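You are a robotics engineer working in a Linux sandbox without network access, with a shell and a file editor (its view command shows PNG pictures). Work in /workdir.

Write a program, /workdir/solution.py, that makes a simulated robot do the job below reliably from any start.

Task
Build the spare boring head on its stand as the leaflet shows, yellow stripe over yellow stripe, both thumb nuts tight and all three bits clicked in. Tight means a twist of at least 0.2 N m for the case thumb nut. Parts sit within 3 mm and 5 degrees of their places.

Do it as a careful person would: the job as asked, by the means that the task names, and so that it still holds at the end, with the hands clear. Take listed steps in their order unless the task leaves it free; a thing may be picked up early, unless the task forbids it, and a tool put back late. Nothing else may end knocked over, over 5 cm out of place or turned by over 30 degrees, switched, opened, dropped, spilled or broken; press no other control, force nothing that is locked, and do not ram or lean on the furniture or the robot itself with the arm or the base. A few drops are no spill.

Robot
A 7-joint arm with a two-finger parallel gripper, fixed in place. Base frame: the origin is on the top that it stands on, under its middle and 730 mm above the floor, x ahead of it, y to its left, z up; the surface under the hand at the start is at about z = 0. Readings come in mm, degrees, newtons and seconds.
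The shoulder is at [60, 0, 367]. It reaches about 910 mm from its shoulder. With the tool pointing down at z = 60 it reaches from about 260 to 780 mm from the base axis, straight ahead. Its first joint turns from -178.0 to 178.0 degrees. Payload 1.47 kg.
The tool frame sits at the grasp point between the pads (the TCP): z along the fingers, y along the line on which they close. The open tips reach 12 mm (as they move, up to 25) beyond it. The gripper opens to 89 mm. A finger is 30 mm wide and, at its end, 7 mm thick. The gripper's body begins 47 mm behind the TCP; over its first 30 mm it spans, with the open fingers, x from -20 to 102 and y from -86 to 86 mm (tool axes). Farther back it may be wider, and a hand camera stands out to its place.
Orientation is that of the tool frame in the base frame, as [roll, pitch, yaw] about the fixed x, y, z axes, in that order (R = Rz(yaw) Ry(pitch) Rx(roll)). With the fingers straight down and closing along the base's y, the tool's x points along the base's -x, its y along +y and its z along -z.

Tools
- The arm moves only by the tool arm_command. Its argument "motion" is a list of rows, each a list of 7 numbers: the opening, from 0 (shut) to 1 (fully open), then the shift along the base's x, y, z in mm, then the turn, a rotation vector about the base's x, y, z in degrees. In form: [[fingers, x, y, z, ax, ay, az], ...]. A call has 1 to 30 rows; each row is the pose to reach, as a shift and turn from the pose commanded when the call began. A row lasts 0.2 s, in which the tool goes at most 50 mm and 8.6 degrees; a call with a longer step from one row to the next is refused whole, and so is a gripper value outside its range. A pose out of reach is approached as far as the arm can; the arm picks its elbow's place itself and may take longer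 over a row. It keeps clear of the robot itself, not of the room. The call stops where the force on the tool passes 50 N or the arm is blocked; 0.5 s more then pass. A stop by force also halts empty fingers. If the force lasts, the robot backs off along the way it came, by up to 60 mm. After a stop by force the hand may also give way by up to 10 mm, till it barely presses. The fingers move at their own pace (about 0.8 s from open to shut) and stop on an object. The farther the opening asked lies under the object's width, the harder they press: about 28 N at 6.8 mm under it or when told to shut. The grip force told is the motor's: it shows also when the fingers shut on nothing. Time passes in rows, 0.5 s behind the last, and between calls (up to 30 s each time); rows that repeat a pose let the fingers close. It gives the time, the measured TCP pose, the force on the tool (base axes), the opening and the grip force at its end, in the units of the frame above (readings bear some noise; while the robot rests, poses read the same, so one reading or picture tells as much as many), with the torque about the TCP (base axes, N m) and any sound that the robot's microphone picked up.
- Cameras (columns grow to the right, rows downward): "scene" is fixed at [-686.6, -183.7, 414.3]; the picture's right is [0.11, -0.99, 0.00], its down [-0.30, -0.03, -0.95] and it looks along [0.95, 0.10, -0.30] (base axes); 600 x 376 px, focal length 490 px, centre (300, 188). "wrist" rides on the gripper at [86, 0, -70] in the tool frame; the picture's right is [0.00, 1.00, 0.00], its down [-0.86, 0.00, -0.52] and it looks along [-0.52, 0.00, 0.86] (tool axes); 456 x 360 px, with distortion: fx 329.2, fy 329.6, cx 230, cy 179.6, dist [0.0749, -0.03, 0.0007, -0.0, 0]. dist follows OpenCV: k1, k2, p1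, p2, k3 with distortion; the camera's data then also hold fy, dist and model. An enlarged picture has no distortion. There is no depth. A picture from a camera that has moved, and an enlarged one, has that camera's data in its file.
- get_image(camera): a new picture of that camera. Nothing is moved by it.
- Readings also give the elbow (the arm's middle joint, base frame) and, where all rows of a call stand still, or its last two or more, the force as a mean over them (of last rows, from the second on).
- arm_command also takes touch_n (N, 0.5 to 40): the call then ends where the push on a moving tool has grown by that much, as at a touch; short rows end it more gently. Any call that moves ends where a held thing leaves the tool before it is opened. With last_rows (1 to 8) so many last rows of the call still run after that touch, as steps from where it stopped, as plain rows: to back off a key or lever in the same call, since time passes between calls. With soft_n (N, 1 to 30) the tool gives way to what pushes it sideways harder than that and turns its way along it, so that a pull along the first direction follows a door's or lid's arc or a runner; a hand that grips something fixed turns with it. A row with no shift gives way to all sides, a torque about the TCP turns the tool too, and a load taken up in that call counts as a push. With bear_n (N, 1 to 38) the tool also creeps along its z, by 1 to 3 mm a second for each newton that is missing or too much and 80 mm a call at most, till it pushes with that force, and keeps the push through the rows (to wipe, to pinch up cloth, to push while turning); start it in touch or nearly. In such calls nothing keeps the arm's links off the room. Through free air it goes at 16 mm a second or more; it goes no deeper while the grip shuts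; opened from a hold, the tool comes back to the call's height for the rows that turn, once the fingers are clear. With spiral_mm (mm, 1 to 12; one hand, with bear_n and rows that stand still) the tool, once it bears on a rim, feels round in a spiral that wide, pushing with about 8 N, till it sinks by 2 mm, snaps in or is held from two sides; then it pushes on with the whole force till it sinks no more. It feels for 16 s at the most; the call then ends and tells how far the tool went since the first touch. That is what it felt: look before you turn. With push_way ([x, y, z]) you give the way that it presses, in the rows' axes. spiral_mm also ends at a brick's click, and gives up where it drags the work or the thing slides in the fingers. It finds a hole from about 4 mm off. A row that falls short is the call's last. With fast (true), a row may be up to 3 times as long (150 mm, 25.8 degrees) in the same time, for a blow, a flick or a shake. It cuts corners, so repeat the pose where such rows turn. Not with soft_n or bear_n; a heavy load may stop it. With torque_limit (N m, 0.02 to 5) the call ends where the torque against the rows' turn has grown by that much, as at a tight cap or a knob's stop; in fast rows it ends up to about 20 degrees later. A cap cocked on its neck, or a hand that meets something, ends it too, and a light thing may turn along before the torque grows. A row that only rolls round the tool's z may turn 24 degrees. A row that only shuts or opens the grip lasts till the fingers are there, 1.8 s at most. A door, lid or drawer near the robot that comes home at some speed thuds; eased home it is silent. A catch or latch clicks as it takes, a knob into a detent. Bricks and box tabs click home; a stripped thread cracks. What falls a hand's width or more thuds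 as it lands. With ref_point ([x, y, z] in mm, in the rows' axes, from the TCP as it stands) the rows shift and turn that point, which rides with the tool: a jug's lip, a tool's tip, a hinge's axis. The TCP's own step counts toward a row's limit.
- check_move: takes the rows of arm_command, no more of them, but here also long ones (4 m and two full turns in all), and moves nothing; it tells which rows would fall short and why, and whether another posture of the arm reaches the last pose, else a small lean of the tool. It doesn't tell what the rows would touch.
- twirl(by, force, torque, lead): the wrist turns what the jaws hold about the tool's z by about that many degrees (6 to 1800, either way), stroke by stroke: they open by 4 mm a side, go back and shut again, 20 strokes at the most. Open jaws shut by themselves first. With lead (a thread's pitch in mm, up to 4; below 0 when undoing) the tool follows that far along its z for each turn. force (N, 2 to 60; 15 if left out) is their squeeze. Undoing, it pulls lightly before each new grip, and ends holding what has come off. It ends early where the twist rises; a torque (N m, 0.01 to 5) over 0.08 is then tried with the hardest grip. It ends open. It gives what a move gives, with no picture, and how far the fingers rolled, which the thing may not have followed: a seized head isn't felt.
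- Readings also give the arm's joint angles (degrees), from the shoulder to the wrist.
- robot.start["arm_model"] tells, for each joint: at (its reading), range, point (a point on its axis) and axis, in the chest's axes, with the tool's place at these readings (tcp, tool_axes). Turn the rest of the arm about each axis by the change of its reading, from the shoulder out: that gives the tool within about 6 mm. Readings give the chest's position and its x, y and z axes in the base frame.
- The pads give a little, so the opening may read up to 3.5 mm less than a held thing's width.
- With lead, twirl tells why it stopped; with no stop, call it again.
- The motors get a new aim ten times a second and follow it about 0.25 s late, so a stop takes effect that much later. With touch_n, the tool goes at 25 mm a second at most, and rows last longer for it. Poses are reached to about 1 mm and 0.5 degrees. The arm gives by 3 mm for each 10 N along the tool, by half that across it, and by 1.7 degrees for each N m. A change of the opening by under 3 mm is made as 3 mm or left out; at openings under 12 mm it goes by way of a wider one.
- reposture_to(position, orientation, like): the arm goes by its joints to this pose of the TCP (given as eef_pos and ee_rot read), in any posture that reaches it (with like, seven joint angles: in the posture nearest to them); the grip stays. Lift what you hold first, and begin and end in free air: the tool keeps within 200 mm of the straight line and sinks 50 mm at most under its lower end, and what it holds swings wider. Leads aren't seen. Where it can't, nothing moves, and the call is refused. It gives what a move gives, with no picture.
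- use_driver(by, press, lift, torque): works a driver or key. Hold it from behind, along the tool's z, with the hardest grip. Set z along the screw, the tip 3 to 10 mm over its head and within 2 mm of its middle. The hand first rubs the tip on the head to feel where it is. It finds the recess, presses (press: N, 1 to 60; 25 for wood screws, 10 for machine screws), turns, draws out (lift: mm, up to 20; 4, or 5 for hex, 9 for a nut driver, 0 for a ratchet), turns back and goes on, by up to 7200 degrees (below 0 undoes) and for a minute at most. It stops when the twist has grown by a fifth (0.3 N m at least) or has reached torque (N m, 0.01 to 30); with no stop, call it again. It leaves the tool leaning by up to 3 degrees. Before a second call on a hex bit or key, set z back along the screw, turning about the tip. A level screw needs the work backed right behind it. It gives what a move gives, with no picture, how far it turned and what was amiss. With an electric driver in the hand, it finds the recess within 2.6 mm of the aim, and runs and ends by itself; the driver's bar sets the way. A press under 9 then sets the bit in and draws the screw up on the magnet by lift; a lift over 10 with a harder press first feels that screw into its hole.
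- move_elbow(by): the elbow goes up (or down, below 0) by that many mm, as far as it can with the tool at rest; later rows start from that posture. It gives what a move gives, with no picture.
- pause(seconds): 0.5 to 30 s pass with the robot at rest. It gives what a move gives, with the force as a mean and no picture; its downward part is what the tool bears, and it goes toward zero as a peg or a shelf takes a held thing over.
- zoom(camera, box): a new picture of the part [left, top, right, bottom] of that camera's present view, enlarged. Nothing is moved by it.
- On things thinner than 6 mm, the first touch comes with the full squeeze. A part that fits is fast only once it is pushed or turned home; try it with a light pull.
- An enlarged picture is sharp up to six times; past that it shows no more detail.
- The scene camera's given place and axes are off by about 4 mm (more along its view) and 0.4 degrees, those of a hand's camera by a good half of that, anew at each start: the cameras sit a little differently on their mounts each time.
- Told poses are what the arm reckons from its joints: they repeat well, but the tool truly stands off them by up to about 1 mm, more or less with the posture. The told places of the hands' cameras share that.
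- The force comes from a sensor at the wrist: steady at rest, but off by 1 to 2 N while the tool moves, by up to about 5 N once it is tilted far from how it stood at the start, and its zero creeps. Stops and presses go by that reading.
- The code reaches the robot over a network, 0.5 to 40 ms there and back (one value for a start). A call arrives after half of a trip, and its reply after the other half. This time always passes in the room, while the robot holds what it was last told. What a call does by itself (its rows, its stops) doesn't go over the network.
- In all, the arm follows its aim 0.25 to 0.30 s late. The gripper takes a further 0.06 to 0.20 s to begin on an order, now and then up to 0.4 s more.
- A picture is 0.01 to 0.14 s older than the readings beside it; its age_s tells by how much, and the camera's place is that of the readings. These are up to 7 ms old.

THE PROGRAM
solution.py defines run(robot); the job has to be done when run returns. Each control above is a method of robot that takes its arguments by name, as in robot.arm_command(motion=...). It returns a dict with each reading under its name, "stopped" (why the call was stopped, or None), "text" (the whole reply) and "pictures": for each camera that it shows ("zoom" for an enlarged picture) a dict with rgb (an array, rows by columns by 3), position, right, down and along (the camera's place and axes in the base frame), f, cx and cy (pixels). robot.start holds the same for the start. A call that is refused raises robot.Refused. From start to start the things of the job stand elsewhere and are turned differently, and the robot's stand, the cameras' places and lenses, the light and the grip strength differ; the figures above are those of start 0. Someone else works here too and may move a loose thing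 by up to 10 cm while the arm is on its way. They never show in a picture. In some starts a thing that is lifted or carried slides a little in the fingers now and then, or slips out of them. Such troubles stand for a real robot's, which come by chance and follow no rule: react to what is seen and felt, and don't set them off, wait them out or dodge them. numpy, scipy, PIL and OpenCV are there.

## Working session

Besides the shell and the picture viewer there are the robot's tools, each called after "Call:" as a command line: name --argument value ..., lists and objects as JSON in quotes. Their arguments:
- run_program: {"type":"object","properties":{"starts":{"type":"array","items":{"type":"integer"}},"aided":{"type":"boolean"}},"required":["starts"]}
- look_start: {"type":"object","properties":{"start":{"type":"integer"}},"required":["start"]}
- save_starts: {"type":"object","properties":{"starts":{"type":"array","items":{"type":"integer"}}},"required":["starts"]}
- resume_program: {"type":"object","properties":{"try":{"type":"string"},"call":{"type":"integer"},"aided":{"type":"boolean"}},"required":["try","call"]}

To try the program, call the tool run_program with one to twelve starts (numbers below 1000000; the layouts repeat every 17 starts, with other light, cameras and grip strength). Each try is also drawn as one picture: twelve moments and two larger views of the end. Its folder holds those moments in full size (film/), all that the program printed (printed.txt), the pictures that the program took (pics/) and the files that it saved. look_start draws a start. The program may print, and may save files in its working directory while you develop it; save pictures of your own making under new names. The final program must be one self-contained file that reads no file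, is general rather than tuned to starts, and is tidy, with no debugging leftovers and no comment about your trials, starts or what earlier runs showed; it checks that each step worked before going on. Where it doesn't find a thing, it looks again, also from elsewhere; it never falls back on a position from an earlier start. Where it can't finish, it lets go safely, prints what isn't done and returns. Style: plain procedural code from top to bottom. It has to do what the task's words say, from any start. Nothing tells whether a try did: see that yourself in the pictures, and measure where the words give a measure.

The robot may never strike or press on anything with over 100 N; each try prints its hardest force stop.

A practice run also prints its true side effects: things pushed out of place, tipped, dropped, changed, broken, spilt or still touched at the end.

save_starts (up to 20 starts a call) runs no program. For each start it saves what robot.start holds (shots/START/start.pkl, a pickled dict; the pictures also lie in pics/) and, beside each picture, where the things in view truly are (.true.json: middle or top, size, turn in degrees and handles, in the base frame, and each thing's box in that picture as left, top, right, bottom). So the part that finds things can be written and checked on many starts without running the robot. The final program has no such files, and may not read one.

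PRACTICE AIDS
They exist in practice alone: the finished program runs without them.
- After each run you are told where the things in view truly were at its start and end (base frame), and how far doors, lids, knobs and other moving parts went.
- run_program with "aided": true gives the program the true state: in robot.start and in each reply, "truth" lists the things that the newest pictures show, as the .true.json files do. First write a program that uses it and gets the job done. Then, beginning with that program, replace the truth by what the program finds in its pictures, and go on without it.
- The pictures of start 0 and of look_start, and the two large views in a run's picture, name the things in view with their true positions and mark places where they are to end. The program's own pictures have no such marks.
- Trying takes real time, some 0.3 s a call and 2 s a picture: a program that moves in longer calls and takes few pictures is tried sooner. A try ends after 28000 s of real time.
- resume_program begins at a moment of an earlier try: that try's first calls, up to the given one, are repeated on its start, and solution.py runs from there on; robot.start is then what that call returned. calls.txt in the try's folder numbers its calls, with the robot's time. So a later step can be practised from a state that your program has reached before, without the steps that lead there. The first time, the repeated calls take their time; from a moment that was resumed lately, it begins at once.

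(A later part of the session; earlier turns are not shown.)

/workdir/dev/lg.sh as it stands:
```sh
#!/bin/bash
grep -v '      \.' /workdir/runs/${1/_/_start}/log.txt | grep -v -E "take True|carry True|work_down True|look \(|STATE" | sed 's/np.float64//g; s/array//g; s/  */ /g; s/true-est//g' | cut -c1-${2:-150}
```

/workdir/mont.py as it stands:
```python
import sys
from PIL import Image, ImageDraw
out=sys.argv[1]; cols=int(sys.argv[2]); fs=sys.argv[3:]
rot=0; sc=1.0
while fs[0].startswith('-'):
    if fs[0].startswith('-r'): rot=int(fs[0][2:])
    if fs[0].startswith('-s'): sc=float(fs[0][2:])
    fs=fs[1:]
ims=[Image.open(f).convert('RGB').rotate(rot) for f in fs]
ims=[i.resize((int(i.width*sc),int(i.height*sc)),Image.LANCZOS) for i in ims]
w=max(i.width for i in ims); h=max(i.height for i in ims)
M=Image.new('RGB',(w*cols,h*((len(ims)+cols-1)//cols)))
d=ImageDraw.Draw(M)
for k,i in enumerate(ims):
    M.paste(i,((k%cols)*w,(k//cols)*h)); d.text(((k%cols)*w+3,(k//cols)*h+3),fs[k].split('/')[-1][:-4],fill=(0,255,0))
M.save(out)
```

```bash
cd /workdir && cat src/j_hand.py; sed -n 1,226p src/g_grasp.py
```

```text
# ---------------------------------------------------------------- taking, carrying and setting down

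def loose(kind):
    return [item for item in W["things"] if item["kind"] == kind and "seat" not in item]


def solids_near(item):
    return [solid for solid in obstacles(item)[:-1] if gap_to(solid, middle(item)) < 110]


def look_for(kind, spot=None):
    """Looks for one more thing of a kind: at a spot, then round it, then all over the bench."""
    known = len(loose(kind))
    if missing(kind) < 1:
        return False
    if spot is not None and kind in SHAPES:
        inspect(spot)
    for centre, radius in [(spot, 150.0)] * (spot is not None) + [(COLUMN, 880.0)] * 2:
        if len(loose(kind)) > known:
            break
        views = survey(bench_cells(centre, radius), 3.0)
        if views:
            find_slabs(views, centre, radius)
            take_stock(views, bench_cells(centre, radius), 1 if radius < 200 else 6)
    return len(loose(kind)) > known


def look_again(item):
    """A loose thing as the hand sees it from where it hovers, or None if it is no longer there."""
    known = dict(item, behind=[solid for solid in solids_near(item) if solid["half"].max() > 6 and not item.get("sunk")])
    if item["kind"] == "case":
        seen = settle(known, [wide_view()])
        return seen if seen["match"] > 0.55 else None
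    views = [close_view(middle(item), SHAPES[item["kind"]]["length"] / 2 + 22.0)]
    guesses = [known, search(known, views, 3.0 if item.get("sunk") else 12.0)]
    if 180.0 in SHAPES[item["kind"]]["rests"] and not item.get("sunk"):
        guesses.append(search(flipped(known), views, 12.0))
    fits = [refit(guess, views, 3) for guess in guesses]
    scores = [guess["match"] * likeness(guess, views)
              * (np.linalg.norm(middle(guess) - middle(item)) < 5 or has_room(guess, item))
              - 0.04 * (guess["rot"][:, 2] @ item["rot"][:, 2] < 0) for guess in fits]
    return fits[np.argmax(scores)] if max(scores) > 0.45 * SHAPES[item["kind"]].get("whole", 1.0) else None


def holding():
    """Whether the fingers stand at the width of what they took. The case may also be caught across its edges."""
    return -3.7 < W["now"]["grip_width"] - W["held width"] < (7.0 if W["held width"] == HOLDS["case"][0] else 2.3)


def in_hand():
    """The held thing in the base frame."""
    p, rot = measured_pose()
    return thing(W["held"]["kind"], p + rot @ W["held"]["pos"], rot @ W["held"]["rot"])


def note_hold(item):
    """Notes how a thing lies in the tool's frame, squared up between the pads."""
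    p, rot = measured_pose()
    held = thing(item["kind"], (item["pos"] - p) @ rot, rot.T @ item["rot"])
    centre = middle(held)
    across = held["rot"][:, 1] * np.sign(held["rot"][1, 1]) if item["kind"] == "case" else unit(
        np.cross(held["rot"][:, 2], np.cross([0.0, 1.0, 0.0], held["rot"][:, 2])))
    square = turn_onto(across, [0.0, 1.0, 0.0]) if abs(held["rot"][1, 2]) < 0.7 else np.eye(3)
    W["held"] = thing(item["kind"], centre * [1, 0, 1] + square @ (held["pos"] - centre), square @ held["rot"])


def back_off(distance):
    return shift(-distance * W["aim"][1][:, 2], pace=18.0)


def let_go(opening):
    set_fingers(opening)
    W["held"] = None
    back_off(45.0)


def close_on(item, grip, spin):
    """Comes down round a thing from where the hand hovers and shuts the fingers, for a thin one that lies flat as low
    as they go. Tells whether they hold it."""
    p, rot = (part[0] for part in tool_poses(item, grip, [spin]))
    way, opening = rot[:, 2], W["now"]["grip_width"]
    if move(p - way * ((p - measured_pose()[0]) @ way), rot, pace=5.0, touch_n=8.0):
        tare()
        if move(p - 3.0 * way, pace=5.0, touch_n=6.0):
            move(p, pace=1.0, touch_n=3.0, rest=2)
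    if (p - measured_pose()[0]) @ way < 2.5:
        if item["kind"] in ("pin", "drill") and abs(item["rot"][2, 2]) < 0.1:
            shift(-2.2 * UP, pace=0.5, touch_n=2.5, rest=2)
        set_fingers(0.0)
        W["held width"] = width_of(item["kind"], grip)
        if holding():
            note_hold(item)
            return True
    else:
        W["balked"].append(joints())
    let_go(opening)
    return False


def lift_out(straight_up):
    """Lifts the held thing, straight up or back along the fingers. Where the robot's plate overhangs it, it is drawn
    out from under that first. Tells whether it came free."""
    p, rot = W["aim"]
    if not straight_up:
        return shift(4.0 * UP - HOVER * rot[:, 2], pace=4.0, touch_n=14.0) or tool_height() > p[2] + 10.0
    steps = np.array([length * heading(angle) for length in range(0, 121, 15) for angle in range(0, 360, 15)])
    rots, balls = np.tile(rot, (len(steps), 1, 1)), np.vstack([hand_balls(W["now"]["grip_width"], True), held_balls()])
    clear = np.all([tool_gap(p + steps + height * UP, rots, held_balls(), [ROBOT_PLATE]) > 3
                    for height in (40, 60, 80)], axis=0)
    room = np.min([tool_gap(p + share * steps + 22.0 * UP, rots, balls, obstacles()[:-1], 8.0)
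                   for share in (0.5, 1.0)], axis=0)
    step = steps[0 if clear[0] else np.argmax(1000 * clear + 10 * room - np.linalg.norm(steps, axis=1))]
    if not shift(22.0 * UP, pace=3.5, rest=0, touch_n=22.0) and tool_height() < p[2] + 10.0:
        return False
    if clear[0] or shift(step, pace=10.0, touch_n=8.0):
        shift(28.0 * UP, pace=14.0)
    return True


def take(plan):
    """Takes a loose thing and lifts it. Where it is not as expected, it is looked for and nothing is taken."""
    item, grip = plan["item"], plan["grip"]
    p, rot = (part[0] for part in tool_poses(item, grip, [plan["take"]]))
    set_fingers(plan["opening"])
    if not travel(p - HOVER * rot[:, 2], rot, p):
        item["troubles"] = item.get("troubles", 0) + 1
        return False
    seen, spot = look_again(item), middle(item)
    if seen:
        change = max(np.linalg.norm(middle(seen) - spot), 0.6 * np.linalg.norm(turn_of(seen["rot"] @ item["rot"].T)))
        item.update(pos=seen["pos"], rot=seen["rot"], looks=item.get("looks", 0) + 1)
        if change > 2.5 + item["looks"]:
            return False
    forget(item)
    if seen and close_on(item, grip, plan["take"]):
        if not lift_out(plan["lifts"]):
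            relax()
            let_go(plan["opening"])
        elif holding():
            return True
        W["held"] = None
    W["tried in vain"].append(spot)
    look_for(item["kind"], spot)
    return False


def shove(plan):
    """Shoves a part along with the shut fingers, and looks where it has got to."""
    item, (p, rot) = plan["item"], plan["pose"]
    set_fingers(0.0)
    if not travel(p - HOVER * rot[:, 2], rot, p):
        return
    tare()
    if move(p, pace=4.0, touch_n=3.0) or (p - measured_pose()[0]) @ rot[:, 2] < 2.5:
        shift(plan["way"] + 0.7 * UP, pace=4.0, touch_n=7.0)
    spot = middle(item) + (measured_pose()[0] - p) * [1, 1, 0]
    back_off(HOVER)
    forget(item)
    look_for(item["kind"], spot)


def check_hold():
    """Looks at how the held thing lies between the pads now, since it may have slid. Tells whether it was made out."""
    part, rot = in_hand(), measured_pose()[1]
    length = SHAPES[part["kind"]]["length"] if part["kind"] in SHAPES else 150.0
    views = [close_view(middle(part), length / 2 + 14.0)]
    basis = np.column_stack([unit(np.cross(rot[:, 1], UP)), rot[:, 1], UP])
    slack = (0.3, 0.1, 1.5, 0.1, 1.0, 0.0) if part["kind"] in SHAPES else (1.5, 0.5, 1.5, 0.5, 1.0, 0.5)
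    seen = fit(part, views, slack, 1.2, basis)
    if seen["match"] < 0.62:
        tips = [turn(angle * rot[:, 1]) for angle in (0, 4, -4, 8, -8, 13, -13, 19, -19)]
        pinch = measured_pose()[0] + fingertip(W["held width"]) * rot[:, 2] - 3.0 * rot[:, 2]
        slid = sorted((dict(part, pos=pinch + tip @ (part["pos"] - pinch) - drop * UP, rot=tip @ part["rot"])
                       for tip in tips for drop in np.arange(-2.0, 12.0, 0.8)), key=lambda guess: -match(guess, views))
        other = max((fit(guess, views, slack, 1.2, basis) for guess in slid[:4]), key=lambda guess: guess["match"])
        doubt = 0.08 + 0.0035 * angle_between(other["rot"][:, 2], part["rot"][:, 2])
        seen = other if other["match"] > seen["match"] + doubt else seen
    moved = np.linalg.norm(middle(seen) - middle(part)) > 1.2 or angle_between(seen["rot"][:, 2], part["rot"][:, 2]) > 2.0
    if seen["match"] > 0.45 and moved:
        note_hold(seen)
    return seen["match"] > 0.3


def pose_for(goal, rot, height):
    """The pose near these tool axes at which the held thing stands a height above a goal."""
    held = W["held"]
    if held["kind"] == "case":
        rot = goal["rot"] @ held["rot"].T
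    else:
        rot = turn_onto(rot @ held["rot"][:, 2], goal["rot"][:, 2]) @ rot
    return goal["pos"] + height * UP - rot @ held["pos"], rot


def height_above(goal):
    return in_hand()["pos"][2] - goal["pos"][2]


def carry(plan):
    """Brings the held thing to just above its goal. Tells whether it is there."""
    goal, spin = plan["goal"], plan["put"]
    if goal["kind"] == "case" and W["now"]["grip_width"] > W["held width"] + 0.7:
        return False
    for _ in range(3):
        rot = tool_poses(goal, plan["grip"], [spin])[1][0]
        if travel(*pose_for(goal, rot, hover_over(goal)), pose_for(goal, rot, 0.0)[0]):
            break
        cost, spin = rate_placing(goal, plan["grip"], obstacles())
        if np.isinf(cost) or not holding():
            return False
    else:
        return False
    if not (holding() and check_hold()):
        return False
    move(*pose_for(goal, rot, hover_over(goal) - 8.0))
    tare()
    move(*pose_for(goal, rot, goal["travel"] + 3.0), pace=4.0, touch_n=5.0)
    return holding()


def set_down(plan):
    """Lowers the held thing onto the bench and leaves it there."""
    goal = plan["goal"]
    shift(-(height_above(goal) + 1.5) * UP, pace=0.8, touch_n=2.0, rest=2)
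    shift(0.3 * max(felt()[2] - 1.0 - 5.0 * (goal["kind"] == "case"), 0.0) * UP)
    let_go(W["held width"] + 8.0)
    item = thing(goal["kind"], goal["pos"], goal["rot"])
    if goal["kind"] in SHAPES:
        axis = goal["rot"][:, 2]
        item = resting(goal["kind"], angle_between(axis, UP), bearing_of(axis), middle(goal) * [1, 1, 0])
    W["things"].append(dict(item, sure=True))


def put_aside(plan):
    """Gets rid of the held thing. If it is still in the fingers, it is set on a free part of the bench the way it
    lay before, or else back where it came from. Tells where it is."""
    if holding():
        shift(40.0 * UP, pace=10.0)
        origin = middle(plan["item"])
        p, rot = (part[0] for part in tool_poses(plan["item"], plan["grip"], [plan["take"]]))
        for spot, yaw in [(spot, yaw) for yaw in (0, 90, -90, 180) for spot in free_spots(None)] + [(origin, 0)]:
            spin = about_z(bearing_of(spot - COLUMN) - bearing_of(origin - COLUMN) + yaw)
            low = np.r_[spot[:2], origin[2]] + spin @ (p - origin)
            if not holding() or travel(low + 50.0 * UP, spin @ rot, low):
                break
        for _ in range(8):
            if not (holding() and shift(-55.0 * UP, pace=2.0, touch_n=2.0)):
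                break
    spot = np.r_[middle(in_hand())[:2], 12.0]
    if holding():
        let_go(W["held width"] + 8.0)
    W["held"] = None
    return spot


# ---------------------------------------------------------------- choosing how to hold a thing
# A grip is (lean, height, side, depth): the fingers lean by that much against the thing's axis and take it at a
# height on it, which then lies side mm off the pads' middle and depth mm behind their tips.
# With a lean of ENDWISE, either way, they take it by its two ends instead.
# HOLDS gives each thing's width, the stretch of that width, and the heights and depths of its straight grips.

HOLDS = {"pin": (8.0, (1.5, 26.5), [(23, 6)]),
         "bush": (19.0, (9.0, 17.6), [(15.5, 4.5)]),
         "drive spindle": (15.0, (34.0, 67.0), [(57, 10), (62, 6)]),
         "side spindle": (15.0, (25.0, 58.0), [(48, 10), (53, 6)]),
         "bearing": (21.0, (0.5, 11.5), [(8.0, 4.5)]),
         "case": (48.0, (22.0, 40.0), [(32, 12)]),
         "nut": (26.0, (5.0, 18.0), [(12, 6), (15, 4.5)]),
         "drill": (10.0, (12.0, 32.0), [(30, 5)]),
         "cup bit": (35.0, (45.0, 54.0), [(49.5, 6)])}
SPINS = np.arange(0.0, 360.0, 7.5)
ENDWISE = 270
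LEANS = [0, 180] + [sign * lean for lean in [*range(10, 176, 5), ENDWISE] for sign in (1, -1)]
HOVER = 70.0


def width_of(kind, grip):
    return SHAPES[kind]["length"] if abs(grip[0]) == ENDWISE else HOLDS[kind][0]


def tool_poses(item, grip, spins):
    """Where the tool stands when it holds a thing with a grip, for each spin about the thing's axis. The case can only
    be taken at 0 or 180 degrees; what a spin differs from these is a roll about its length."""
    lean, height, side, depth = grip
    rolls = wrap(2 * np.asarray(spins)) / 2 * (item["kind"] == "case")
    rot = item["rot"] @ turn(np.outer(rolls, [1, 0, 0])) @ turn(np.outer(spins - rolls, UP))
    rot = rot @ (turn([lean, 0.0, 0.0]) if abs(lean) == ENDWISE else pointing_down(0.0, lean))
    return along(item, height) - rot @ [side, 0.0, fingertip(width_of(item["kind"], grip)) - depth], rot


@functools.lru_cache(maxsize=None)
def grips_for(kind, lean):
    """The grips of a kind of thing at a lean, and what each costs: the less of it the pads cover, the more."""
    width, (low, high), straight = HOLDS[kind]
    if lean == 0:
        rows = [(rank + abs(side) / 5, 0, height, side, depth) for rank, (height, depth) in enumerate(straight)
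                for side in (0, 4, -4, 8, -8, 11, -11)]
        return np.array(rows, float)[:, 1:], np.array(rows)[:, 0]
    if abs(lean) == ENDWISE:
        grips = np.array([(lean, SHAPES[kind]["length"] / 2, side, depth) for side in (0, 4, -4, 8, -8, 11, -11)
                          for depth in (3.0, 7.5) if kind in ("pin", "bush", "bearing", "nut")]).reshape(-1, 4)
        return grips, 16 + np.abs(grips[:, 2]) / 5 - grips[:, 3] / 3
    side, depth = (part.ravel() for part in np.meshgrid(np.arange(-26.0, 26.1, 1.0), np.arange(-10.0, 12.1, 0.75)))
    cosine, sine, _ = heading(lean)
    line = np.linspace(low - high, high - low, 60) / 2
    x, back = side[:, None] + line * sine, depth[:, None] + line * cosine
    inside = np.clip((np.minimum(15 - np.abs(x), back) - 3.0 * (kind == "cup bit")) / 3.0, 0, 1)
    covered = inside.mean(axis=1) * (high - low)
    keep = (covered > 2.2) & (inside.max(axis=1) > 0.6)
    if "spindle" in kind:
        gear = np.array([(across, (low - high) / 2 - down) for across in np.linspace(-12.6, 12.6, 7) for down in (0, 11)])
        gear = gear @ [[cosine, -sine], [sine, cosine]]
        keep &= np.maximum(np.abs(side[:, None] + gear[:, 0]) - 15, -depth[:, None] - gear[:, 1]).min(axis=1) > 2.0
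    grips = np.c_[np.full(len(side), lean), np.full(len(side), (low + high) / 2), side, depth]
    slight = 16 / np.maximum(covered, 0.1) + 10 * (1 - inside.max(axis=1))
    return grips[keep], (2.5 + abs(lean) / 14 + slight + np.abs(side) / 12)[keep]


def spins_of(item):
    if item["kind"] == "case":
        return np.add.outer([0.0, 180.0], [0.0] if "travel" in item else np.arange(-18.0, 19.0, 6.0)).ravel()
    return np.array(item.get("spins", SPINS))


def upright_enough(rot):
    return (rot[:, 2, 2] < -0.42) & (np.abs(rot[:, 2, 1]) < 0.55)


def tip_heights(item, grips):
    """How high above the thing's lowest point the fingertips can stay with each of these grips of one lean."""
    rot = tool_poses(item, grips[0], spins_of(item))[1]
    x, y, z = rot[upright_enough(rot), 2].T
    tips = (np.outer(grips[:, 3], z) - np.outer(grips[:, 2], x) - 15 * np.abs(x)
            - (width_of(item["kind"], grips[0]) / 2 + 10) * np.abs(y))
    return tips.max(axis=1, initial=-np.inf) + item["pos"][2] + grips[:, 1] * item["rot"][2, 2] - underside(item)


def rate_poses(p, rot, widths, solids, ways, least):
    """What each pose of the tool costs; infinite where the hand or the arm has no room, there or at the end of one
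    of the ways (steps in the base frame) that lead off from it. A top that the fingers come down on may be nearer
    to them than a side."""
    costs = np.full(len(p), np.inf)
    rows = np.flatnonzero(upright_enough(rot))
    ways = [np.broadcast_to(way, p.shape) for way in ways]
    if len(rows):
        room = tool_gap(p[rows], rot[rows], hand_balls(max(widths)), solids, 15.0)
        rows, room = rows[room > 0], room[room > 0]
    fingers, gaps = np.vstack([finger_points(width) for width in widths]), np.full(len(rows), 8.0)
    for step in [0 * p] + [length * unit(way) for way in ways for length in (6.0, 16.0, 35.0)]:
        if len(rows):
            gaps = np.minimum(gaps, tool_gap((p + step)[rows] + 1.5 * UP, rot[rows], fingers, solids[:-1], 8.0))
            keep = (gaps > least) & ((p[rows, 2:] + rot[rows, 2] @ fingers[:, :3].T).min(axis=1) > 0.3)
            rows, room, gaps = rows[keep], room[keep], gaps[keep]
    if len(rows):
        q, good = postures(p[rows], rot[rows], solids, [way[rows] for way in ways])
        room = np.minimum(room, arm_gap(q, solids, 15.0))
        for way in ways:
            good &= tool_gap(p[rows] + way[rows], rot[rows], hand_balls(max(widths), True), solids) > 0
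        strain = np.maximum(np.abs(q[:, 6]) - 120, 0) / 40 + np.abs(q[:, 4]) / 90 + np.abs(q[:, 6]) / 400
        tight = 9 / (gaps + 1.2 - least) + 6 / (np.maximum(room, 0) + 2)
        tight += 2 * (8.0 - tool_gap(p[rows], rot[rows], hand_balls(max(widths)), [ROBOT_PLATE], 8.0))
        costs[rows] = np.where(good & (room > 0), tight + strain + 15 * np.abs(rot[rows, 2, 1]), np.inf)
    return costs


def rate_taking(item, grip, solids, least):
    """The least cost of taking a thing with a grip, with the spin and the opening for it, and whether there is room
    to lift it straight up."""
    spins, width = spins_of(item), width_of(item["kind"], grip)
    p, rot = tool_poses(item, grip, spins)
    for extra, spare, lifts in ((0, 10.0, True), (2, 5.0, True), (4, 7.0, False))[:2 if item.get("sunk") else 3]:
        costs = rate_poses(p, rot, [width, width + spare], solids, [-HOVER * rot[:, :, 2]] + [50 * UP] * lifts, least)
        if np.isfinite(costs.min()):
            break
    return costs.min() + extra, dict(take=spins[costs.argmin()], opening=width + spare, lifts=lifts)


def hover_over(goal):
    """How far above its goal a part is first brought; over the stand, it is then higher than the studs."""
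    return max(goal["travel"] + 30.0, ("seat" in goal) * (STUD_TOP + 3.0 - goal["pos"][2]))


def rate_placing(goal, grip, solids):
    """The least cost of setting a thing at a goal with a grip, with the spin for it."""
    spins, width = spins_of(goal), width_of(goal["kind"], grip)
    p, rot = tool_poses(goal, grip, spins)
    costs = rate_poses(p, rot, [width, width + 5.0], solids, [-45 * rot[:, :, 2], hover_over(goal) * UP], 1.2)
    return costs.min(), spins[costs.argmin()]


def choices(item, goals, leans):
    """Promising grips with their goals, cheapest first. A goal's "drop" is how far above it the thing may be let go."""
    found = []
    for lean in leans:
        grips, costs = grips_for(item["kind"], lean)
        if not len(grips):
            continue
        free = (tip_heights(item, grips) > 0.6) | item.get("sunk", False)
        for goal in goals:
            drops = np.maximum(goal.get("tips", 0.8) - tip_heights(goal, grips), 0)
            total = np.where(free & (drops <= goal["drop"]), costs + 5 * drops / max(goal["drop"], 1), np.inf)
            total[(grips[:, 2] != 0) & ("spins" in goal)] = np.inf
            for _ in range(14):
                k = total.argmin()
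                if np.isfinite(total[k]):
                    found.append((total[k], grips[k], dict(goal, pos=goal["pos"] + drops[k] * UP)))
                total[np.linalg.norm((grips - grips[k]) * [0, 1, 1, 0.6], axis=1) < 3.0] = np.inf
    return sorted(found, key=lambda choice: choice[0])


def plan_move(item, goals, leans, least):
    """The best way to take a thing and set it at one of the goals, or None."""
    solids, best, takings = obstacles(item), None, {}
    for cost, grip, goal in choices(item, goals, leans):
        if best and cost + 3.2 > best["cost"]:
            break
        if grip.tobytes() not in takings:
            takings[grip.tobytes()] = rate_taking(item, grip, solids, least)
        taking, how = takings[grip.tobytes()]
        if cost + taking + 1.5 < (best["cost"] if best else np.inf):
            placing, put = rate_placing(goal, grip, solids)
            if cost + taking + placing < (best["cost"] if best else np.inf):
                best = dict(how, cost=cost + taking + placing, item=item, grip=grip, goal=goal, put=put)
    return best


def free_spots(item, count=4):
    """Places on the bench with much room round them, in easy reach."""
    spots = np.array([COLUMN + r * heading(a) for r in range(300, 600, 35) for a in range(-100, 101, 5)])
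    solids = obstacles(item)[:-1]
    room = np.min([gap_to(solid, spots + height * UP) for solid in solids for height in (10, 120)], axis=0)
    merit = np.minimum(room, 150) - 0.15 * np.abs(np.linalg.norm(spots - COLUMN, axis=1) - 430)
    merit -= 0.02 * np.linalg.norm(spots - W["stand"]["pos"], axis=1) + 1000 * ~on_bench(spots, 90.0)
    chosen = []
    for _ in range(count):
        chosen.append(spots[merit.argmax()])
        merit[np.linalg.norm(spots - chosen[-1], axis=1) < 80] -= 1000
    return chosen


def bench_goals(item, tilt):
    """Poses on free parts of the bench in which a thing could be set down with its axis at a tilt."""
    kind, spots = item["kind"], free_spots(item)
    if kind == "case":
        return [dict(thing(kind, spot, about_z(bearing_of(spot - COLUMN))), travel=0.0, drop=0.0) for spot in spots]
    drop = 12.0 if tilt % 180 else 5.0 if kind in ("bush", "nut", "bearing") else 0.0
    return [dict(resting(kind, tilt, bearing_of(spot - COLUMN) + yaw, spot), travel=0.0, drop=drop)
            for yaw in ((180, 135, -135, 90, -90) if tilt % 180 else (0,)) for spot in spots]


def plan_forward(item, seat, least):
    """Into its seat if that can be done, be it only a little way; else upright onto the bench for a better grip."""
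    kind = item["kind"]
    plan = plan_move(item, [seat], [0] if kind in ("bearing", "nut", "bush") else LEANS, least)
    if not plan and kind in ("pin", "drill"):
        short = seat["travel"] - (4.5 if kind == "pin" else 8.0)
        started = dict(seat, pos=seat["pos"] + short * UP, travel=seat["travel"] - short, tips=-2.0)
        plan = plan_move(item, [started], LEANS, least)
    if not plan and kind != "cup bit":
        plan = plan_move(item, bench_goals(item, 0.0), LEANS, least)
    return plan


def plan_next_move(item, seat, least):
    """Forward if that can be done; else onto its side where it can go on from, or upside down into the open."""
    plan = plan_forward(item, seat, least)
    if not plan and item["kind"] in SHAPES:
        goals = (goal for goal in bench_goals(item, SHAPES[item["kind"]]["lies"]) if plan_forward(goal, seat, 1.2))
        plan = plan_move(item, list(itertools.islice(goals, 3)), LEANS, least)
    if not plan and item["rot"][2, 2] < -0.99:
        plan = plan_move(item, bench_goals(item, 180.0), LEANS, least)
    return plan


def outline_of(part):
    points = np.vstack([ring(r, h, 12)[0] for h, r in SHAPES[part["kind"]]["outside"]])
    return part["pos"] + points @ part["rot"].T
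```

```bash
cd /workdir/runs/053_start416/pics && python3 ../../../mont.py /tmp/m.png 4 -s0.7 1060_zoom.png 1063_zoom.png 1076_zoom.png 1125_zoom.png 1129_zoom.png 1131_zoom.png 1134_zoom.png 1136_zoom.png 1139_zoom.png 1141_zoom.png 1263_zoom.png 1265_zoom.png; cat /workdir/src/j_seat.py
```

```text
# ---------------------------------------------------------------- getting a part home in its seat

def sideways():
    return felt() * [1.0, 1.0, 0.0]


def snapped():
    return "snap" in W["heard"]


def tool_height():
    return W["now"]["eef_pos"][2]


def push(force, floor):
    """Pushes straight down with a growing force, at most till the TCP is down at floor or a bit snaps in. It gives way
    to side loads, and makes up for the arm's creeping outward under load."""
    allowed = felt()[2]
    for _ in range(36):
        if snapped() or felt()[2] > force - 1.5 or tool_height() < floor:
            break
        wanted = min(force, max(felt()[2], 0.0) + 7.0)
        if not shift(0.33 * (felt()[2] - wanted) * UP + 0.16 * (allowed - wanted) * outward() + 0.16 * sideways(), rest=2):
            break
        allowed = wanted


def wobble(force, lean, pivot):
    """Bears down while the tool's axis goes round a point on a narrow cone."""
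    phase, on = np.arange(1, 31) * np.pi / 3, np.r_[np.ones(28), 0.0, 0.0]
    rows = np.zeros((30, 7))
    rows[:, 0], rows[:, 1:4] = opening_of(None), 0.16 * ((felt()[2] - force) * outward() + sideways())
    rows[:, 4], rows[:, 5] = lean * on * np.cos(phase), lean * on * np.sin(phase)
    command(rows, bear_n=force, push_way=[0.0, 0.0, -1.0], ref_point=(pivot - measured_pose()[0]).tolist())
    W["aim"] = measured_pose()


def feel_for_hole():
    rows = [[opening_of(None), 0.0, 0.0, 0.0, 0.0, 0.0, 0.0]] * 3
    command(rows, bear_n=15.0, spiral_mm=4.0, push_way=[0.0, 0.0, -1.0])
    W["aim"] = measured_pose()


def dab(spot):
    """Sets the held part down lightly below a place of the TCP. Gives the tool's height then."""
    move(np.r_[W["aim"][0][:2], spot[2]], rest=0)
    move(spot)
    shift(-9.0 * UP, pace=1.0, touch_n=3.0, rest=2)
    push(6.0, tool_height() - 3.0)
    return tool_height()


def dab_for_hole(goal, rim, force):
    """Sets the held part down at points all round until it sinks; sliding would tip it in a slanting grip. A tight
    part only sinks by its chamfer, so it is then pushed where it went deepest."""
    start = measured_pose()[0] + 4.0 * UP
    spots, heights = [start], [tool_height()]
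    for radius, apart in ((2.0, 60), (3.8, 30)):
        for angle in range(0, 360, apart):
            heights.append(dab(start + radius * heading(angle)))
            spots.append(np.r_[measured_pose()[0][:2], start[2]])
            if height_above(goal) < rim or not holding():
                return
        if min(heights) < max(heights) - 0.8:
            break
    dab(spots[np.argmin(heights)])
    if min(heights) < max(heights) - 0.8:
        push(force, tool_height() - 4.0)


def work_down(goal):
    """Lowers the held part into or onto its seat as far as the grip can push it. Tells whether it got past the rim."""
    slanting = angle_between(W["aim"][1][:, 2], -UP) > 8.0 and goal["kind"] != "case"
    kind, rim, idle = goal["kind"], goal["travel"] - (3.3 if slanting else 2.0), 0
    while idle < 3 and holding() and height_above(goal) > 0.8 and not snapped():
        start = height_above(goal)
        shift(-min(start + 1.5, 56.0) * UP, pace=2.0, touch_n=4.0, rest=2)
        caught = height_above(goal)
        if caught < 0.8 or not holding():
            break
        push(16.0 if caught < rim else 7.0 if slanting else 11.0, tool_height() - min(caught, 3.0))
        if height_above(goal) > rim and slanting:
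            dab_for_hole(goal, rim, 17.0 + 4.0 * idle)
            idle += 1
        elif height_above(goal) > rim:
            feel_for_hole()
        elif caught < rim and kind in PUSH_FITS:
            idle += 3 * (caught - height_above(goal) < 2.0)
        elif height_above(goal) > max(0.8, caught - 2.5) and not snapped() and kind not in PUSH_FITS:
            wobble(14.0, 0.4 if kind == "case" else 1.5, middle(in_hand()))
            idle += 3 if kind == "bearing" else 1
        relax()
        idle += start - height_above(goal) < 1.0
    return holding() and height_above(goal) < rim


def poses_in(seat, tilts):
    """The ways in which a part could stand in a seat: at each height, upright or tilted about the mouth."""
    mouth, behind = along(seat, seat["travel"]), solids_near(seat) if seat["kind"] in SHAPES else []
    tips = [np.eye(3)] + [turn(tilt * heading(yaw)) for tilt in tilts for yaw in range(0, 360, 45)]
    return [dict(thing(seat["kind"], mouth + (height - seat["travel"]) * tip[:, 2], tip @ seat["rot"]), behind=behind)
            for height in np.arange(-1.0, seat["travel"] + 3.0, 1.0 if tilts else 0.7) for tip in tips]


def height_in_seat(seat):
    """How far above its place a part stands in its seat; None if it isn't there. Where a look from the hand's present
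    place leaves a doubt, it looks from two more, which also show a tilt."""
    kind, rise = seat["kind"], seat["travel"] / 3 + 1.0
    spot, radius = middle(seat) + rise * UP, (SHAPES[kind]["length"] if kind in SHAPES else 170.0) / 2 + rise + 12.0
    for look, tilts, slack, enough in (
            (lambda: [close_view(spot, radius)], [], (0.02, 0.02, 2.0, 0, 0, 0), 0.55),
            (lambda: close_looks(spot, radius), [2.0, 5.0] * (kind in SHAPES), (0.3, 0.3, 2.0, 1, 1, 0), 0.46)):
        views = look()
        guesses = sorted(poses_in(seat, tilts), key=lambda guess: -match(guess, views))
        seen = max((fit(guess, views, slack, 1.0) for guess in guesses[:8 if tilts else 3]),
                   key=lambda guess: guess["match"])
        colour = colour_match(seen, views) if kind in ("bush", "bearing", "nut", "drill") else 1.0
        if seen["match"] * colour > enough * (0.8 if kind in ("case", "cup bit") else 1.0):
            return seen["pos"][2] - seat["pos"][2]
    return None


def askew_in(seat):
    """The part that stands askew in the mouth of a seat, or None."""
    kind, mouth = seat["kind"], along(seat, seat["travel"] - 3.0)
    views = close_looks(mouth + SHAPES[kind]["length"] / 2 * UP, SHAPES[kind]["length"] / 2 + 22.0)
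    guesses = [dict(thing(kind, mouth, about_z(yaw) @ turn([0.0, tilt, 0.0])), behind=solids_near(seat))
               for tilt in (6, 12, 18, 25, 32) for yaw in range(0, 360, 15)]
    guesses.sort(key=lambda guess: -match(guess, views))
    fits = [fit(guess, views, (2, 2, 2, 4, 4, 0), 2.0) for guess in guesses[:6]]
    scores = [guess["match"] * likeness(guess, views) for guess in fits]
    return fits[np.argmax(scores)] if max(scores) > 0.5 else None


def press(seat, height, force):
    """Presses on a part's top with the fingertips: shut, or astride what stands out of it. Gives the height above its
    place at which they felt it in the end."""
    kind = seat["kind"]
    width = {"bearing": 15.6, "cup bit": 12.0, "case": 26.0}.get(kind, 0.0)
    top = along(seat, {"case": 40.0, "cup bit": 54.0}.get(kind) or SHAPES[kind]["length"])
    home = top + fingertip(width) * UP
    hover = max(height + 30.0, STUD_TOP + 18.0 - top[2])
    others = obstacles(*[item for item in W["things"][1:] if np.linalg.norm((item["pos"] - seat["pos"])[:2]) < 4])
    yaws = bearing_of(seat["rot"][:, 0]) + (np.array([0.0, 180.0]) if kind == "case" else SPINS)
    rot = np.array([pointing_down(yaw) for yaw in yaws])
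    costs = rate_poses(np.tile(home + 0.5 * UP, (len(rot), 1)), rot, [width], others, [hover * UP], 0.3)
    rot = rot[np.argmin(costs + np.abs(wrap(yaws - bearing_of(measured_pose()[1][:, 0]))) / 90)]
    set_fingers(width)
    if np.isinf(costs.min()) or not travel(home + hover * UP, rot, home + 0.5 * UP):
        return -np.inf
    tare()
    if move(home + (height + 4.0) * UP, rot, pace=3.0, touch_n=4.0):
        shift(-(height + 6.0) * UP, pace=1.5, touch_n=3.0, rest=2)
    push(force, home[2] - 4.0)
    for _ in range(3):
        if tool_height() - home[2] < (2.0 if width else 1.0) or kind in BITS:
            break
        pivot = measured_pose()[0] - (fingertip(width) + (20.0 if kind == "pin" else 6.0)) * UP
        wobble(24.0, {"bearing": 3.5, "case": 1.0}.get(kind, 1.5), pivot)
        push(force, home[2] - 4.0)
    felt_at = tool_height() - home[2]
    relax()
    shift((home[2] + max(hover, 50.0) - tool_height()) * UP, pace=18.0)
    return felt_at


def drive_home(seat):
    """Checks how deep a part sits and presses it on until it is home; a push fit is pressed in any case. Gives its last
    height, None if it is gone."""
    height = height_in_seat(seat)
    for force, enough in ((34.0, -np.inf if seat["kind"] in PUSH_FITS else 1.0), (45.0, 1.0), (45.0, 1.5)):
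        if height is not None and height > enough:
            felt_at = press(seat, height, force)
            seen_at = felt_at if -2.8 < felt_at < 1.0 else height_in_seat(seat)
            height = None if seen_at is None else max(seen_at, felt_at)
    return height


def click_in(seat):
    """Presses on a bit's top until it snaps in. Gives its last height, None if it is gone."""
    height = 0.0 if snapped() else height_in_seat(seat)
    for _ in range(2):
        if height is not None and not snapped():
            press(seat, height, 47.0)
            height = 0.0 if snapped() else height_in_seat(seat)
    return height


# ---------------------------------------------------------------- the thumb nuts

PITCH = 1.25


def allow_for_turning(seat):
    """Notes in a nut's seat the spin from which the hand can turn farthest clockwise, and how far that is."""
    rolls = np.arange(-156.0, 157.0, 12.0)
    spins = bearing_of(seat["pos"] - COLUMN) - rolls - bearing_of(seat["rot"][:, 0])
    p, rot = tool_poses(seat, grips_for("nut", 0)[0][0], spins)
    free = np.isfinite(rate_poses(p, rot, [26.0, 35.0], obstacles(seat), [50 * UP], 1.2))
    runs = [(count, -abs(rolls[k] + 6 * count), k) for k in range(len(rolls)) for count in range(1, 15)
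            if k + count < len(rolls) and free[k:k + count + 1].all()]
    count, _, first = max(runs, default=(2, 0, len(rolls) // 2))
    seat.update(spins=[spins[first]], span=12.0 * count)


def stroke(angle, pace=24.0, **options):
    """Turns the held nut clockwise and follows it down its thread. Tells whether the twist ended that."""
    count = int(np.ceil(abs(angle) / pace))
    shares = np.minimum(np.arange(1, count + 2) / count, 1.0)
    rows = np.zeros((len(shares), 7))
    rows[:, 3], rows[:, 6] = -shares * angle * PITCH / 360.0, -shares * angle
    reply = command(rows, **options)
    W["aim"] = measured_pose()
    return "torque grew" in reply["text"]


def fresh_hold(p, rot):
    """Opens the fingers round a nut, rolls the hand back to a pose and shuts them again."""
    set_fingers(34.0)
    start, start_rot = W["aim"]
    angle = (bearing_of(rot[:, 0]) - bearing_of(start_rot[:, 0]) + 90.0) % 360.0 - 90.0
    shares = np.linspace(0, 1, int(abs(angle) / 23.0) + 2)[1:]
    command([[opening_of(None), 0.0, 0.0, 0.0, 0.0, 0.0, share * angle] for share in shares])
    W["aim"] = measured_pose()
    move(p, rot, rest=0)
    tare()
    set_fingers(0.0)


def screw_down(seat):
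    """Runs the held nut down its stud and tightens it. Tells whether it bore 0.32 N m twice over. A nut that doesn't
    take the thread is lifted off again."""
    p, rot = (part[0] for part in tool_poses(seat, grips_for("nut", 0)[0][0], seat["spins"]))
    shift(-(height_above(seat) - 3.0) * UP, pace=1.0, touch_n=2.5, rest=2)
    stroke(seat["span"], 12.0, bear_n=4.0)
    relax()
    stops = 0
    for _ in range(int(4600 / seat["span"]) if height_above(seat) > 4.5 else 0):
        fresh_hold(p, rot)
        if not holding():
            break
        p = p + 0.12 * sideways()
        if stops:
            ended = stroke(min(seat["span"], 48.0), 4.0, torque_limit=0.32)
        else:
            ended = stroke(seat["span"], torque_limit=0.15)
        stops = stops + 1 if ended else 0
        if stops == 3:
            break
    if stops == 3 or not shift(35.0 * UP, pace=3.0, touch_n=10.0):
        let_go(34.0)
    return stops == 3
```

View /tmp/m.png

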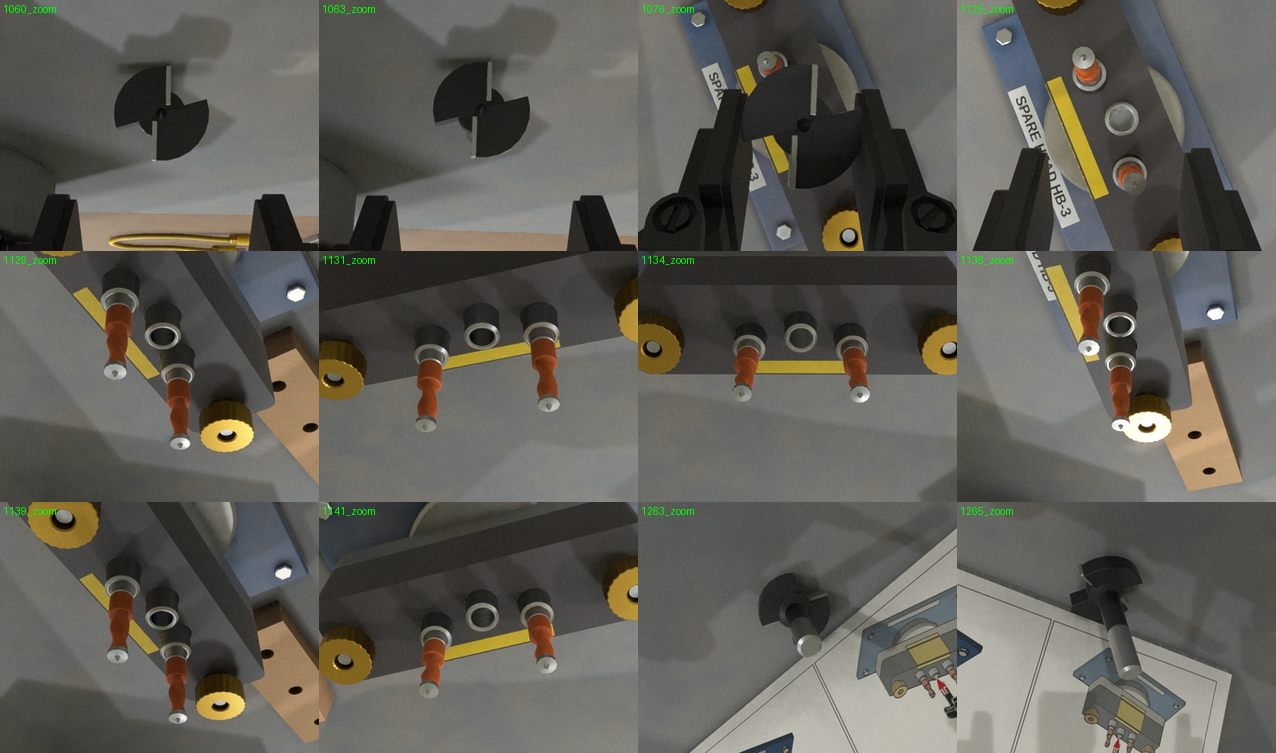

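```bash
cd /workdir && for d in runs/04[5-9]_* runs/05[0-2]_*; do [ -f $d/log.txt ] || continue; n=$(basename $d | sed 's/_start/_/'); echo "== $n"; dev/lg.sh $n 170 | sed -n "/plan ('cup bit'/,\$p" | grep -v -E "END|FILLED" | head -12; done 2>&1 | cut -c1-175 | head -190
```

```text
== 045_10
[925 1200s] plan ('cup bit', ([ 141.5, -178.3, 12.2]), 76, ([-15. , 49.5, -7. , 6.5]), True, (13.5))
[938 1225s] hold True 0.51 5 fit-nom [-0.3 -0.1 0.8] 0.8 NOM  [ 2.1 -0.1 1.7] tilt 1 vs 0.3 NOW  [ 2.1 -0.1 1.7] tilt 1 vs 0.3
[952 1244s] click_in True
== 045_12
== 045_13
[949 1293s] plan ('cup bit', ([380., 91., 12.]), 74, ([-60. , 49.5, 0. , 5.8]), True, (12.1))
[962 1322s] hold True 0.6 5 fit-nom [ 0.1 -0.3 2.1] 0.6 NOM  [0.3 0.5 0.2] tilt 0 vs 0.1 NOW  [ 0.3 0.5 -1.9] tilt 0 vs 0.6
[970 1334s] click_in True
== 045_2
[1072 1501s] plan ('cup bit', ([ 26.4, 236.1, 12.3]), 75, ([-15. , 49.5, -12. , 4.2]), True, (21.1))
[1088 1529s] inspect True
[1129 1555s] inspect True
[1129 1555s] look_for True
[1129 1555s] take False
[1129 1555s] plan None
[1129 1555s] FAILED cup bit
== 046_12
== 047_206
[1319 1914s] plan ('cup bit', ([ 26.8, 237.7, 12.1]), 75, ([-10. , 49.5, -5. , 5.8]), True, (18.4))
[1334 1939s] inspect True
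[1334 1939s] look_for True
[1334 1939s] take False
[1334 1939s] plan ('cup bit', ([ 26.8, 236.4, 11.6]), 74, ([-10. , 49.5, -5. , 5.8]), True, (19.4))
[1349 1974s] inspect True
[1349 1974s] look_for True
[1349 1974s] take False
[1349 1974s] plan ('cup bit', ([ 28.6, 237.2, 11.8]), 74, ([-10. , 49.5, -5. , 5.8]), True, (18.6))
[1352 1989s] take False
[1352 1989s] plan ('cup bit', ([ 25.6, 236. , 10.3]), 75, ([-10. , 49.5, -5. , 5.8]), True, (19.0))
[1367 2012s] inspect True
== 047_215
[948 1276s] plan ('cup bit', ([ 74.7, -203.4, 12.2]), 75, ([-65. , 49.5, -7. , 6.5]), True, (21.3))
[962 1299s] hold True 0.44 5 fit-nom [-9.4 -1.3 2.3] 13.1 NOM  [ 1. -0.1 -1. ] tilt 4 vs 0.0 NOW  [ 1. -0.1 -1. ] tilt 4 vs 0.0
[1039 1395s] click_in True
== 047_216
== 047_220
== 049_206
== 049_220
[1094 1424s] plan ('cup bit', ([288.9, -47.6, 12.4]), 75, ([-50. , 49.5, 0. , 9.5]), True, (12.4))
[1108 1451s] hold True 0.53 5 fit-nom [-0. -6.1 0.6] 7.6 NOM  [ 0.1 -7.4 -1.9] tilt 3 vs 0.1 NOW  [ 0.1 -5.1 -2.3] tilt 3 vs 7.6
[1116 1468s] wobbled to 103.1
[1123 1481s] wobbled to 89.9
[1130 1489s] click_in 0.0
== 050_205
== 050_206
[985 1394s] plan ('cup bit', ([ 27.1, 237. , 11.9]), 75, ([-10. , 49.5, -9. , 7.2]), True, (23.6))
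[997 1422s] hold True 0.6 5 fit-nom [-0.2 -0. 1. ] 0.4 NOM  [1.6 1. 2. ] tilt 0 vs 0.0 NOW  [1.6 1. 2. ] tilt 0 vs 0.0
[1007 1436s] click_in 0.0
== 050_207
== 050_211
[787 1066s] plan ('cup bit', ([ 161.2, -285.1, 12.8]), 74, ([-60. , 49.5, 0. , 8.8]), True, (12.4))
[802 1098s] hold True 0.44 5 fit-nom [ 0.9 -6.8 1.6] 8.5 NOM  [-0.6 -1.1 -0.3] tilt 1 vs 0.1 NOW  [-0.6 -1.1 -0.3] tilt 1 vs 0.1
[807 1107s] click_in 0.0
== 050_216
== 050_218
[936 1288s] plan ('cup bit', ([ -2.8, -323.7, 12.5]), 74, ([-20. , 49.5, -6. , 10.2]), True, (12.1))
[948 1316s] REFUSED reposture_to it found no way there; nothing moved
[950 1318s] REFUSED reposture_to it found no way there; nothing moved
[952 1319s] REFUSED reposture_to it found no way there; nothing moved
[956 1326s] hold True 0.34 5 fit-nom [-0. 0. 0.8] 0.0 NOM  [-1.5 -1.4 1.9] tilt 1 vs 0.2 NOW  [-1.5 -1.4 1.9] tilt 1 vs 0.2
[968 1344s] click_in 0.0
== 051_205
== 051_207
[1173 1625s] plan ('cup bit', ([ 204.8, -165.1, 11.6]), 75, ([-60. , 49.5, -6. , 8.8]), True, (14.2))
[1187 1658s] hold True 0.49 5 fit-nom [-0.2 0.2 1.9] 0.6 NOM  [0.6 0.2 0. ] tilt 0 vs 0.0 NOW  [0.6 0.2 0. ] tilt 0 vs 0.0
[1192 1668s] click_in 0.0
== 051_216
[1353 2044s] plan ('cup bit', ([401. , 285.6, 11.1]), 72, ([-10. , 49.5, -3. , 11. ]), True, (10.1))
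[1364 2063s] REFUSED reposture_to it found no way there; nothing moved
[1368 2069s] hold True 0.46 5 fit-nom [-0. 0. 0.3] 0.1 NOM  [-0.3 1.8 1.4] tilt 0 vs 0.1 NOW  [-0.3 1.8 1.4] tilt 0 vs 0.1
[1377 2082s] click_in 0.0
== 051_219
[1070 1473s] plan ('cup bit', ([ 121.3, -386.6, 12.7]), 75, ([-45. , 49.5, 0. , 9.5]), True, (12.7))
[1082 1497s] hold True 0.59 5 fit-nom [1.4 1.5 0.5] 2.0 NOM  [-1.4 -0.7 -0.1] tilt 3 vs 0.2 NOW  [-1.4 -0.7 -0.1] tilt 3 vs 0.2
[1090 1509s] click_in 0.0
[1091 1509s] REFUSED reposture_to it found no way there; nothing moved
[1093 1511s] REFUSED reposture_to it found no way there; nothing moved
[1095 1512s] REFUSED reposture_to it found no way there; nothing moved
== 052_306
[1093 1632s] plan ('cup bit', ([ 148. , -380.4, 11.8]), 75, ([-20. , 49.5, -4. , 10.2]), True, (12.5))
[1105 1655s] REFUSED reposture_to it found no way there; nothing moved
[1109 1662s] hold True 0.59 5 fit-nom [-0.1 -0.2 -2.3] 0.3 NOM  [ 0.2 1.2 -2.2] tilt 1 vs 0.1 NOW  [ 0.2 1.2 -2.2] tilt 1 vs 0.1
[1116 1673s] click_in 0.0
== 052_307
[1013 1391s] plan ('cup bit', ([208. , 10.3, 12.7]), 75, ([-55. , 49.5, 0. , 8.8]), True, (15.8))
[1028 1423s] hold True 0.52 5 fit-nom [-6.3 0. 0.2] 7.8 NOM  [ 1.1 0.8 -1.5] tilt 5 vs 0.2 NOW  [ 3.5 0.8 -1.4] tilt 5 vs 7.8
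[1160 1581s] click_in 0.0
== 052_311
[1083 1596s] plan ('cup bit', ([ 50. , -476.2, 12. ]), 73, ([-50. , 49.5, 0. , 9.5]), True, (12.5))
[1095 1619s] hold True 0.59 5 fit-nom [2.3 2.2 1.6] 4.0 NOM  [-1.1 -1.7 0.7] tilt 2 vs 0.2 NOW  [-1.1 -1.7 0.7] tilt 2 vs 0.2
[1106 1635s] click_in 0.0
== 052_312
[1068 1487s] plan ('cup bit', ([281.2, 43.4, 13.1]), 74, ([-10. , 49.5, -4. , 11. ]), True, (12.3))
[1072 1498s] take False
[1072 1498s] plan ('cup bit', ([280.5, 41.3, 10. ]), 75, ([40. , 49.5, 3. , 9.5]), True, (12.9))
[1075 1510s] look None
[1080 1515s] inspect True
[1080 1515s] look_for True
[1080 1515s] take False
[1080 1515s] plan ('cup bit', ([280.7, 42.8, 12.1]), 74, ([-10. , 49.5, -7. , 11. ]), True, (12.5))
[1091 1554s] travel FAILED [ 390.2 -118.9 201.6]
[1091 1554s] carry False
[1091 1554s] put_aside [445.9 28.2 12. ]
[1096 1559s] inspect True
== 052_315
[1068 1562s] plan ('cup bit', ([ -25. , -408.8, 12.2]), 75, ([-65. , 49.5, 0. , 8. ]), True, (13.1))
[1083 1595s] hold True 0.47 5 fit-nom [ 9.3 12.1 -2.3] 18.8 NOM  [ 0.9 0.4 -2. ] tilt 3 vs 0.2 NOW  [ 0.9 0.4 -2. ] tilt 3 vs 0.2
[1114 1634s] click_in 0.0
== 052_317
[1013 1373s] plan ('cup bit', ([ 74.3, -202.5, 12.6]), 75, ([-65. , 49.5, -7. , 6.5]), True, (34.7))
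[1026 1399s] hold True 0.52 5 fit-nom [-13.5 -1.8 3. ] 19.5 NOM  [ 1.8 0.1 -1. ] tilt 4 vs 0.1 NOW  [ 1.8 0.1 -1. ] tilt 4 vs 0.1
[1065 1448s] click_in 0.0
```

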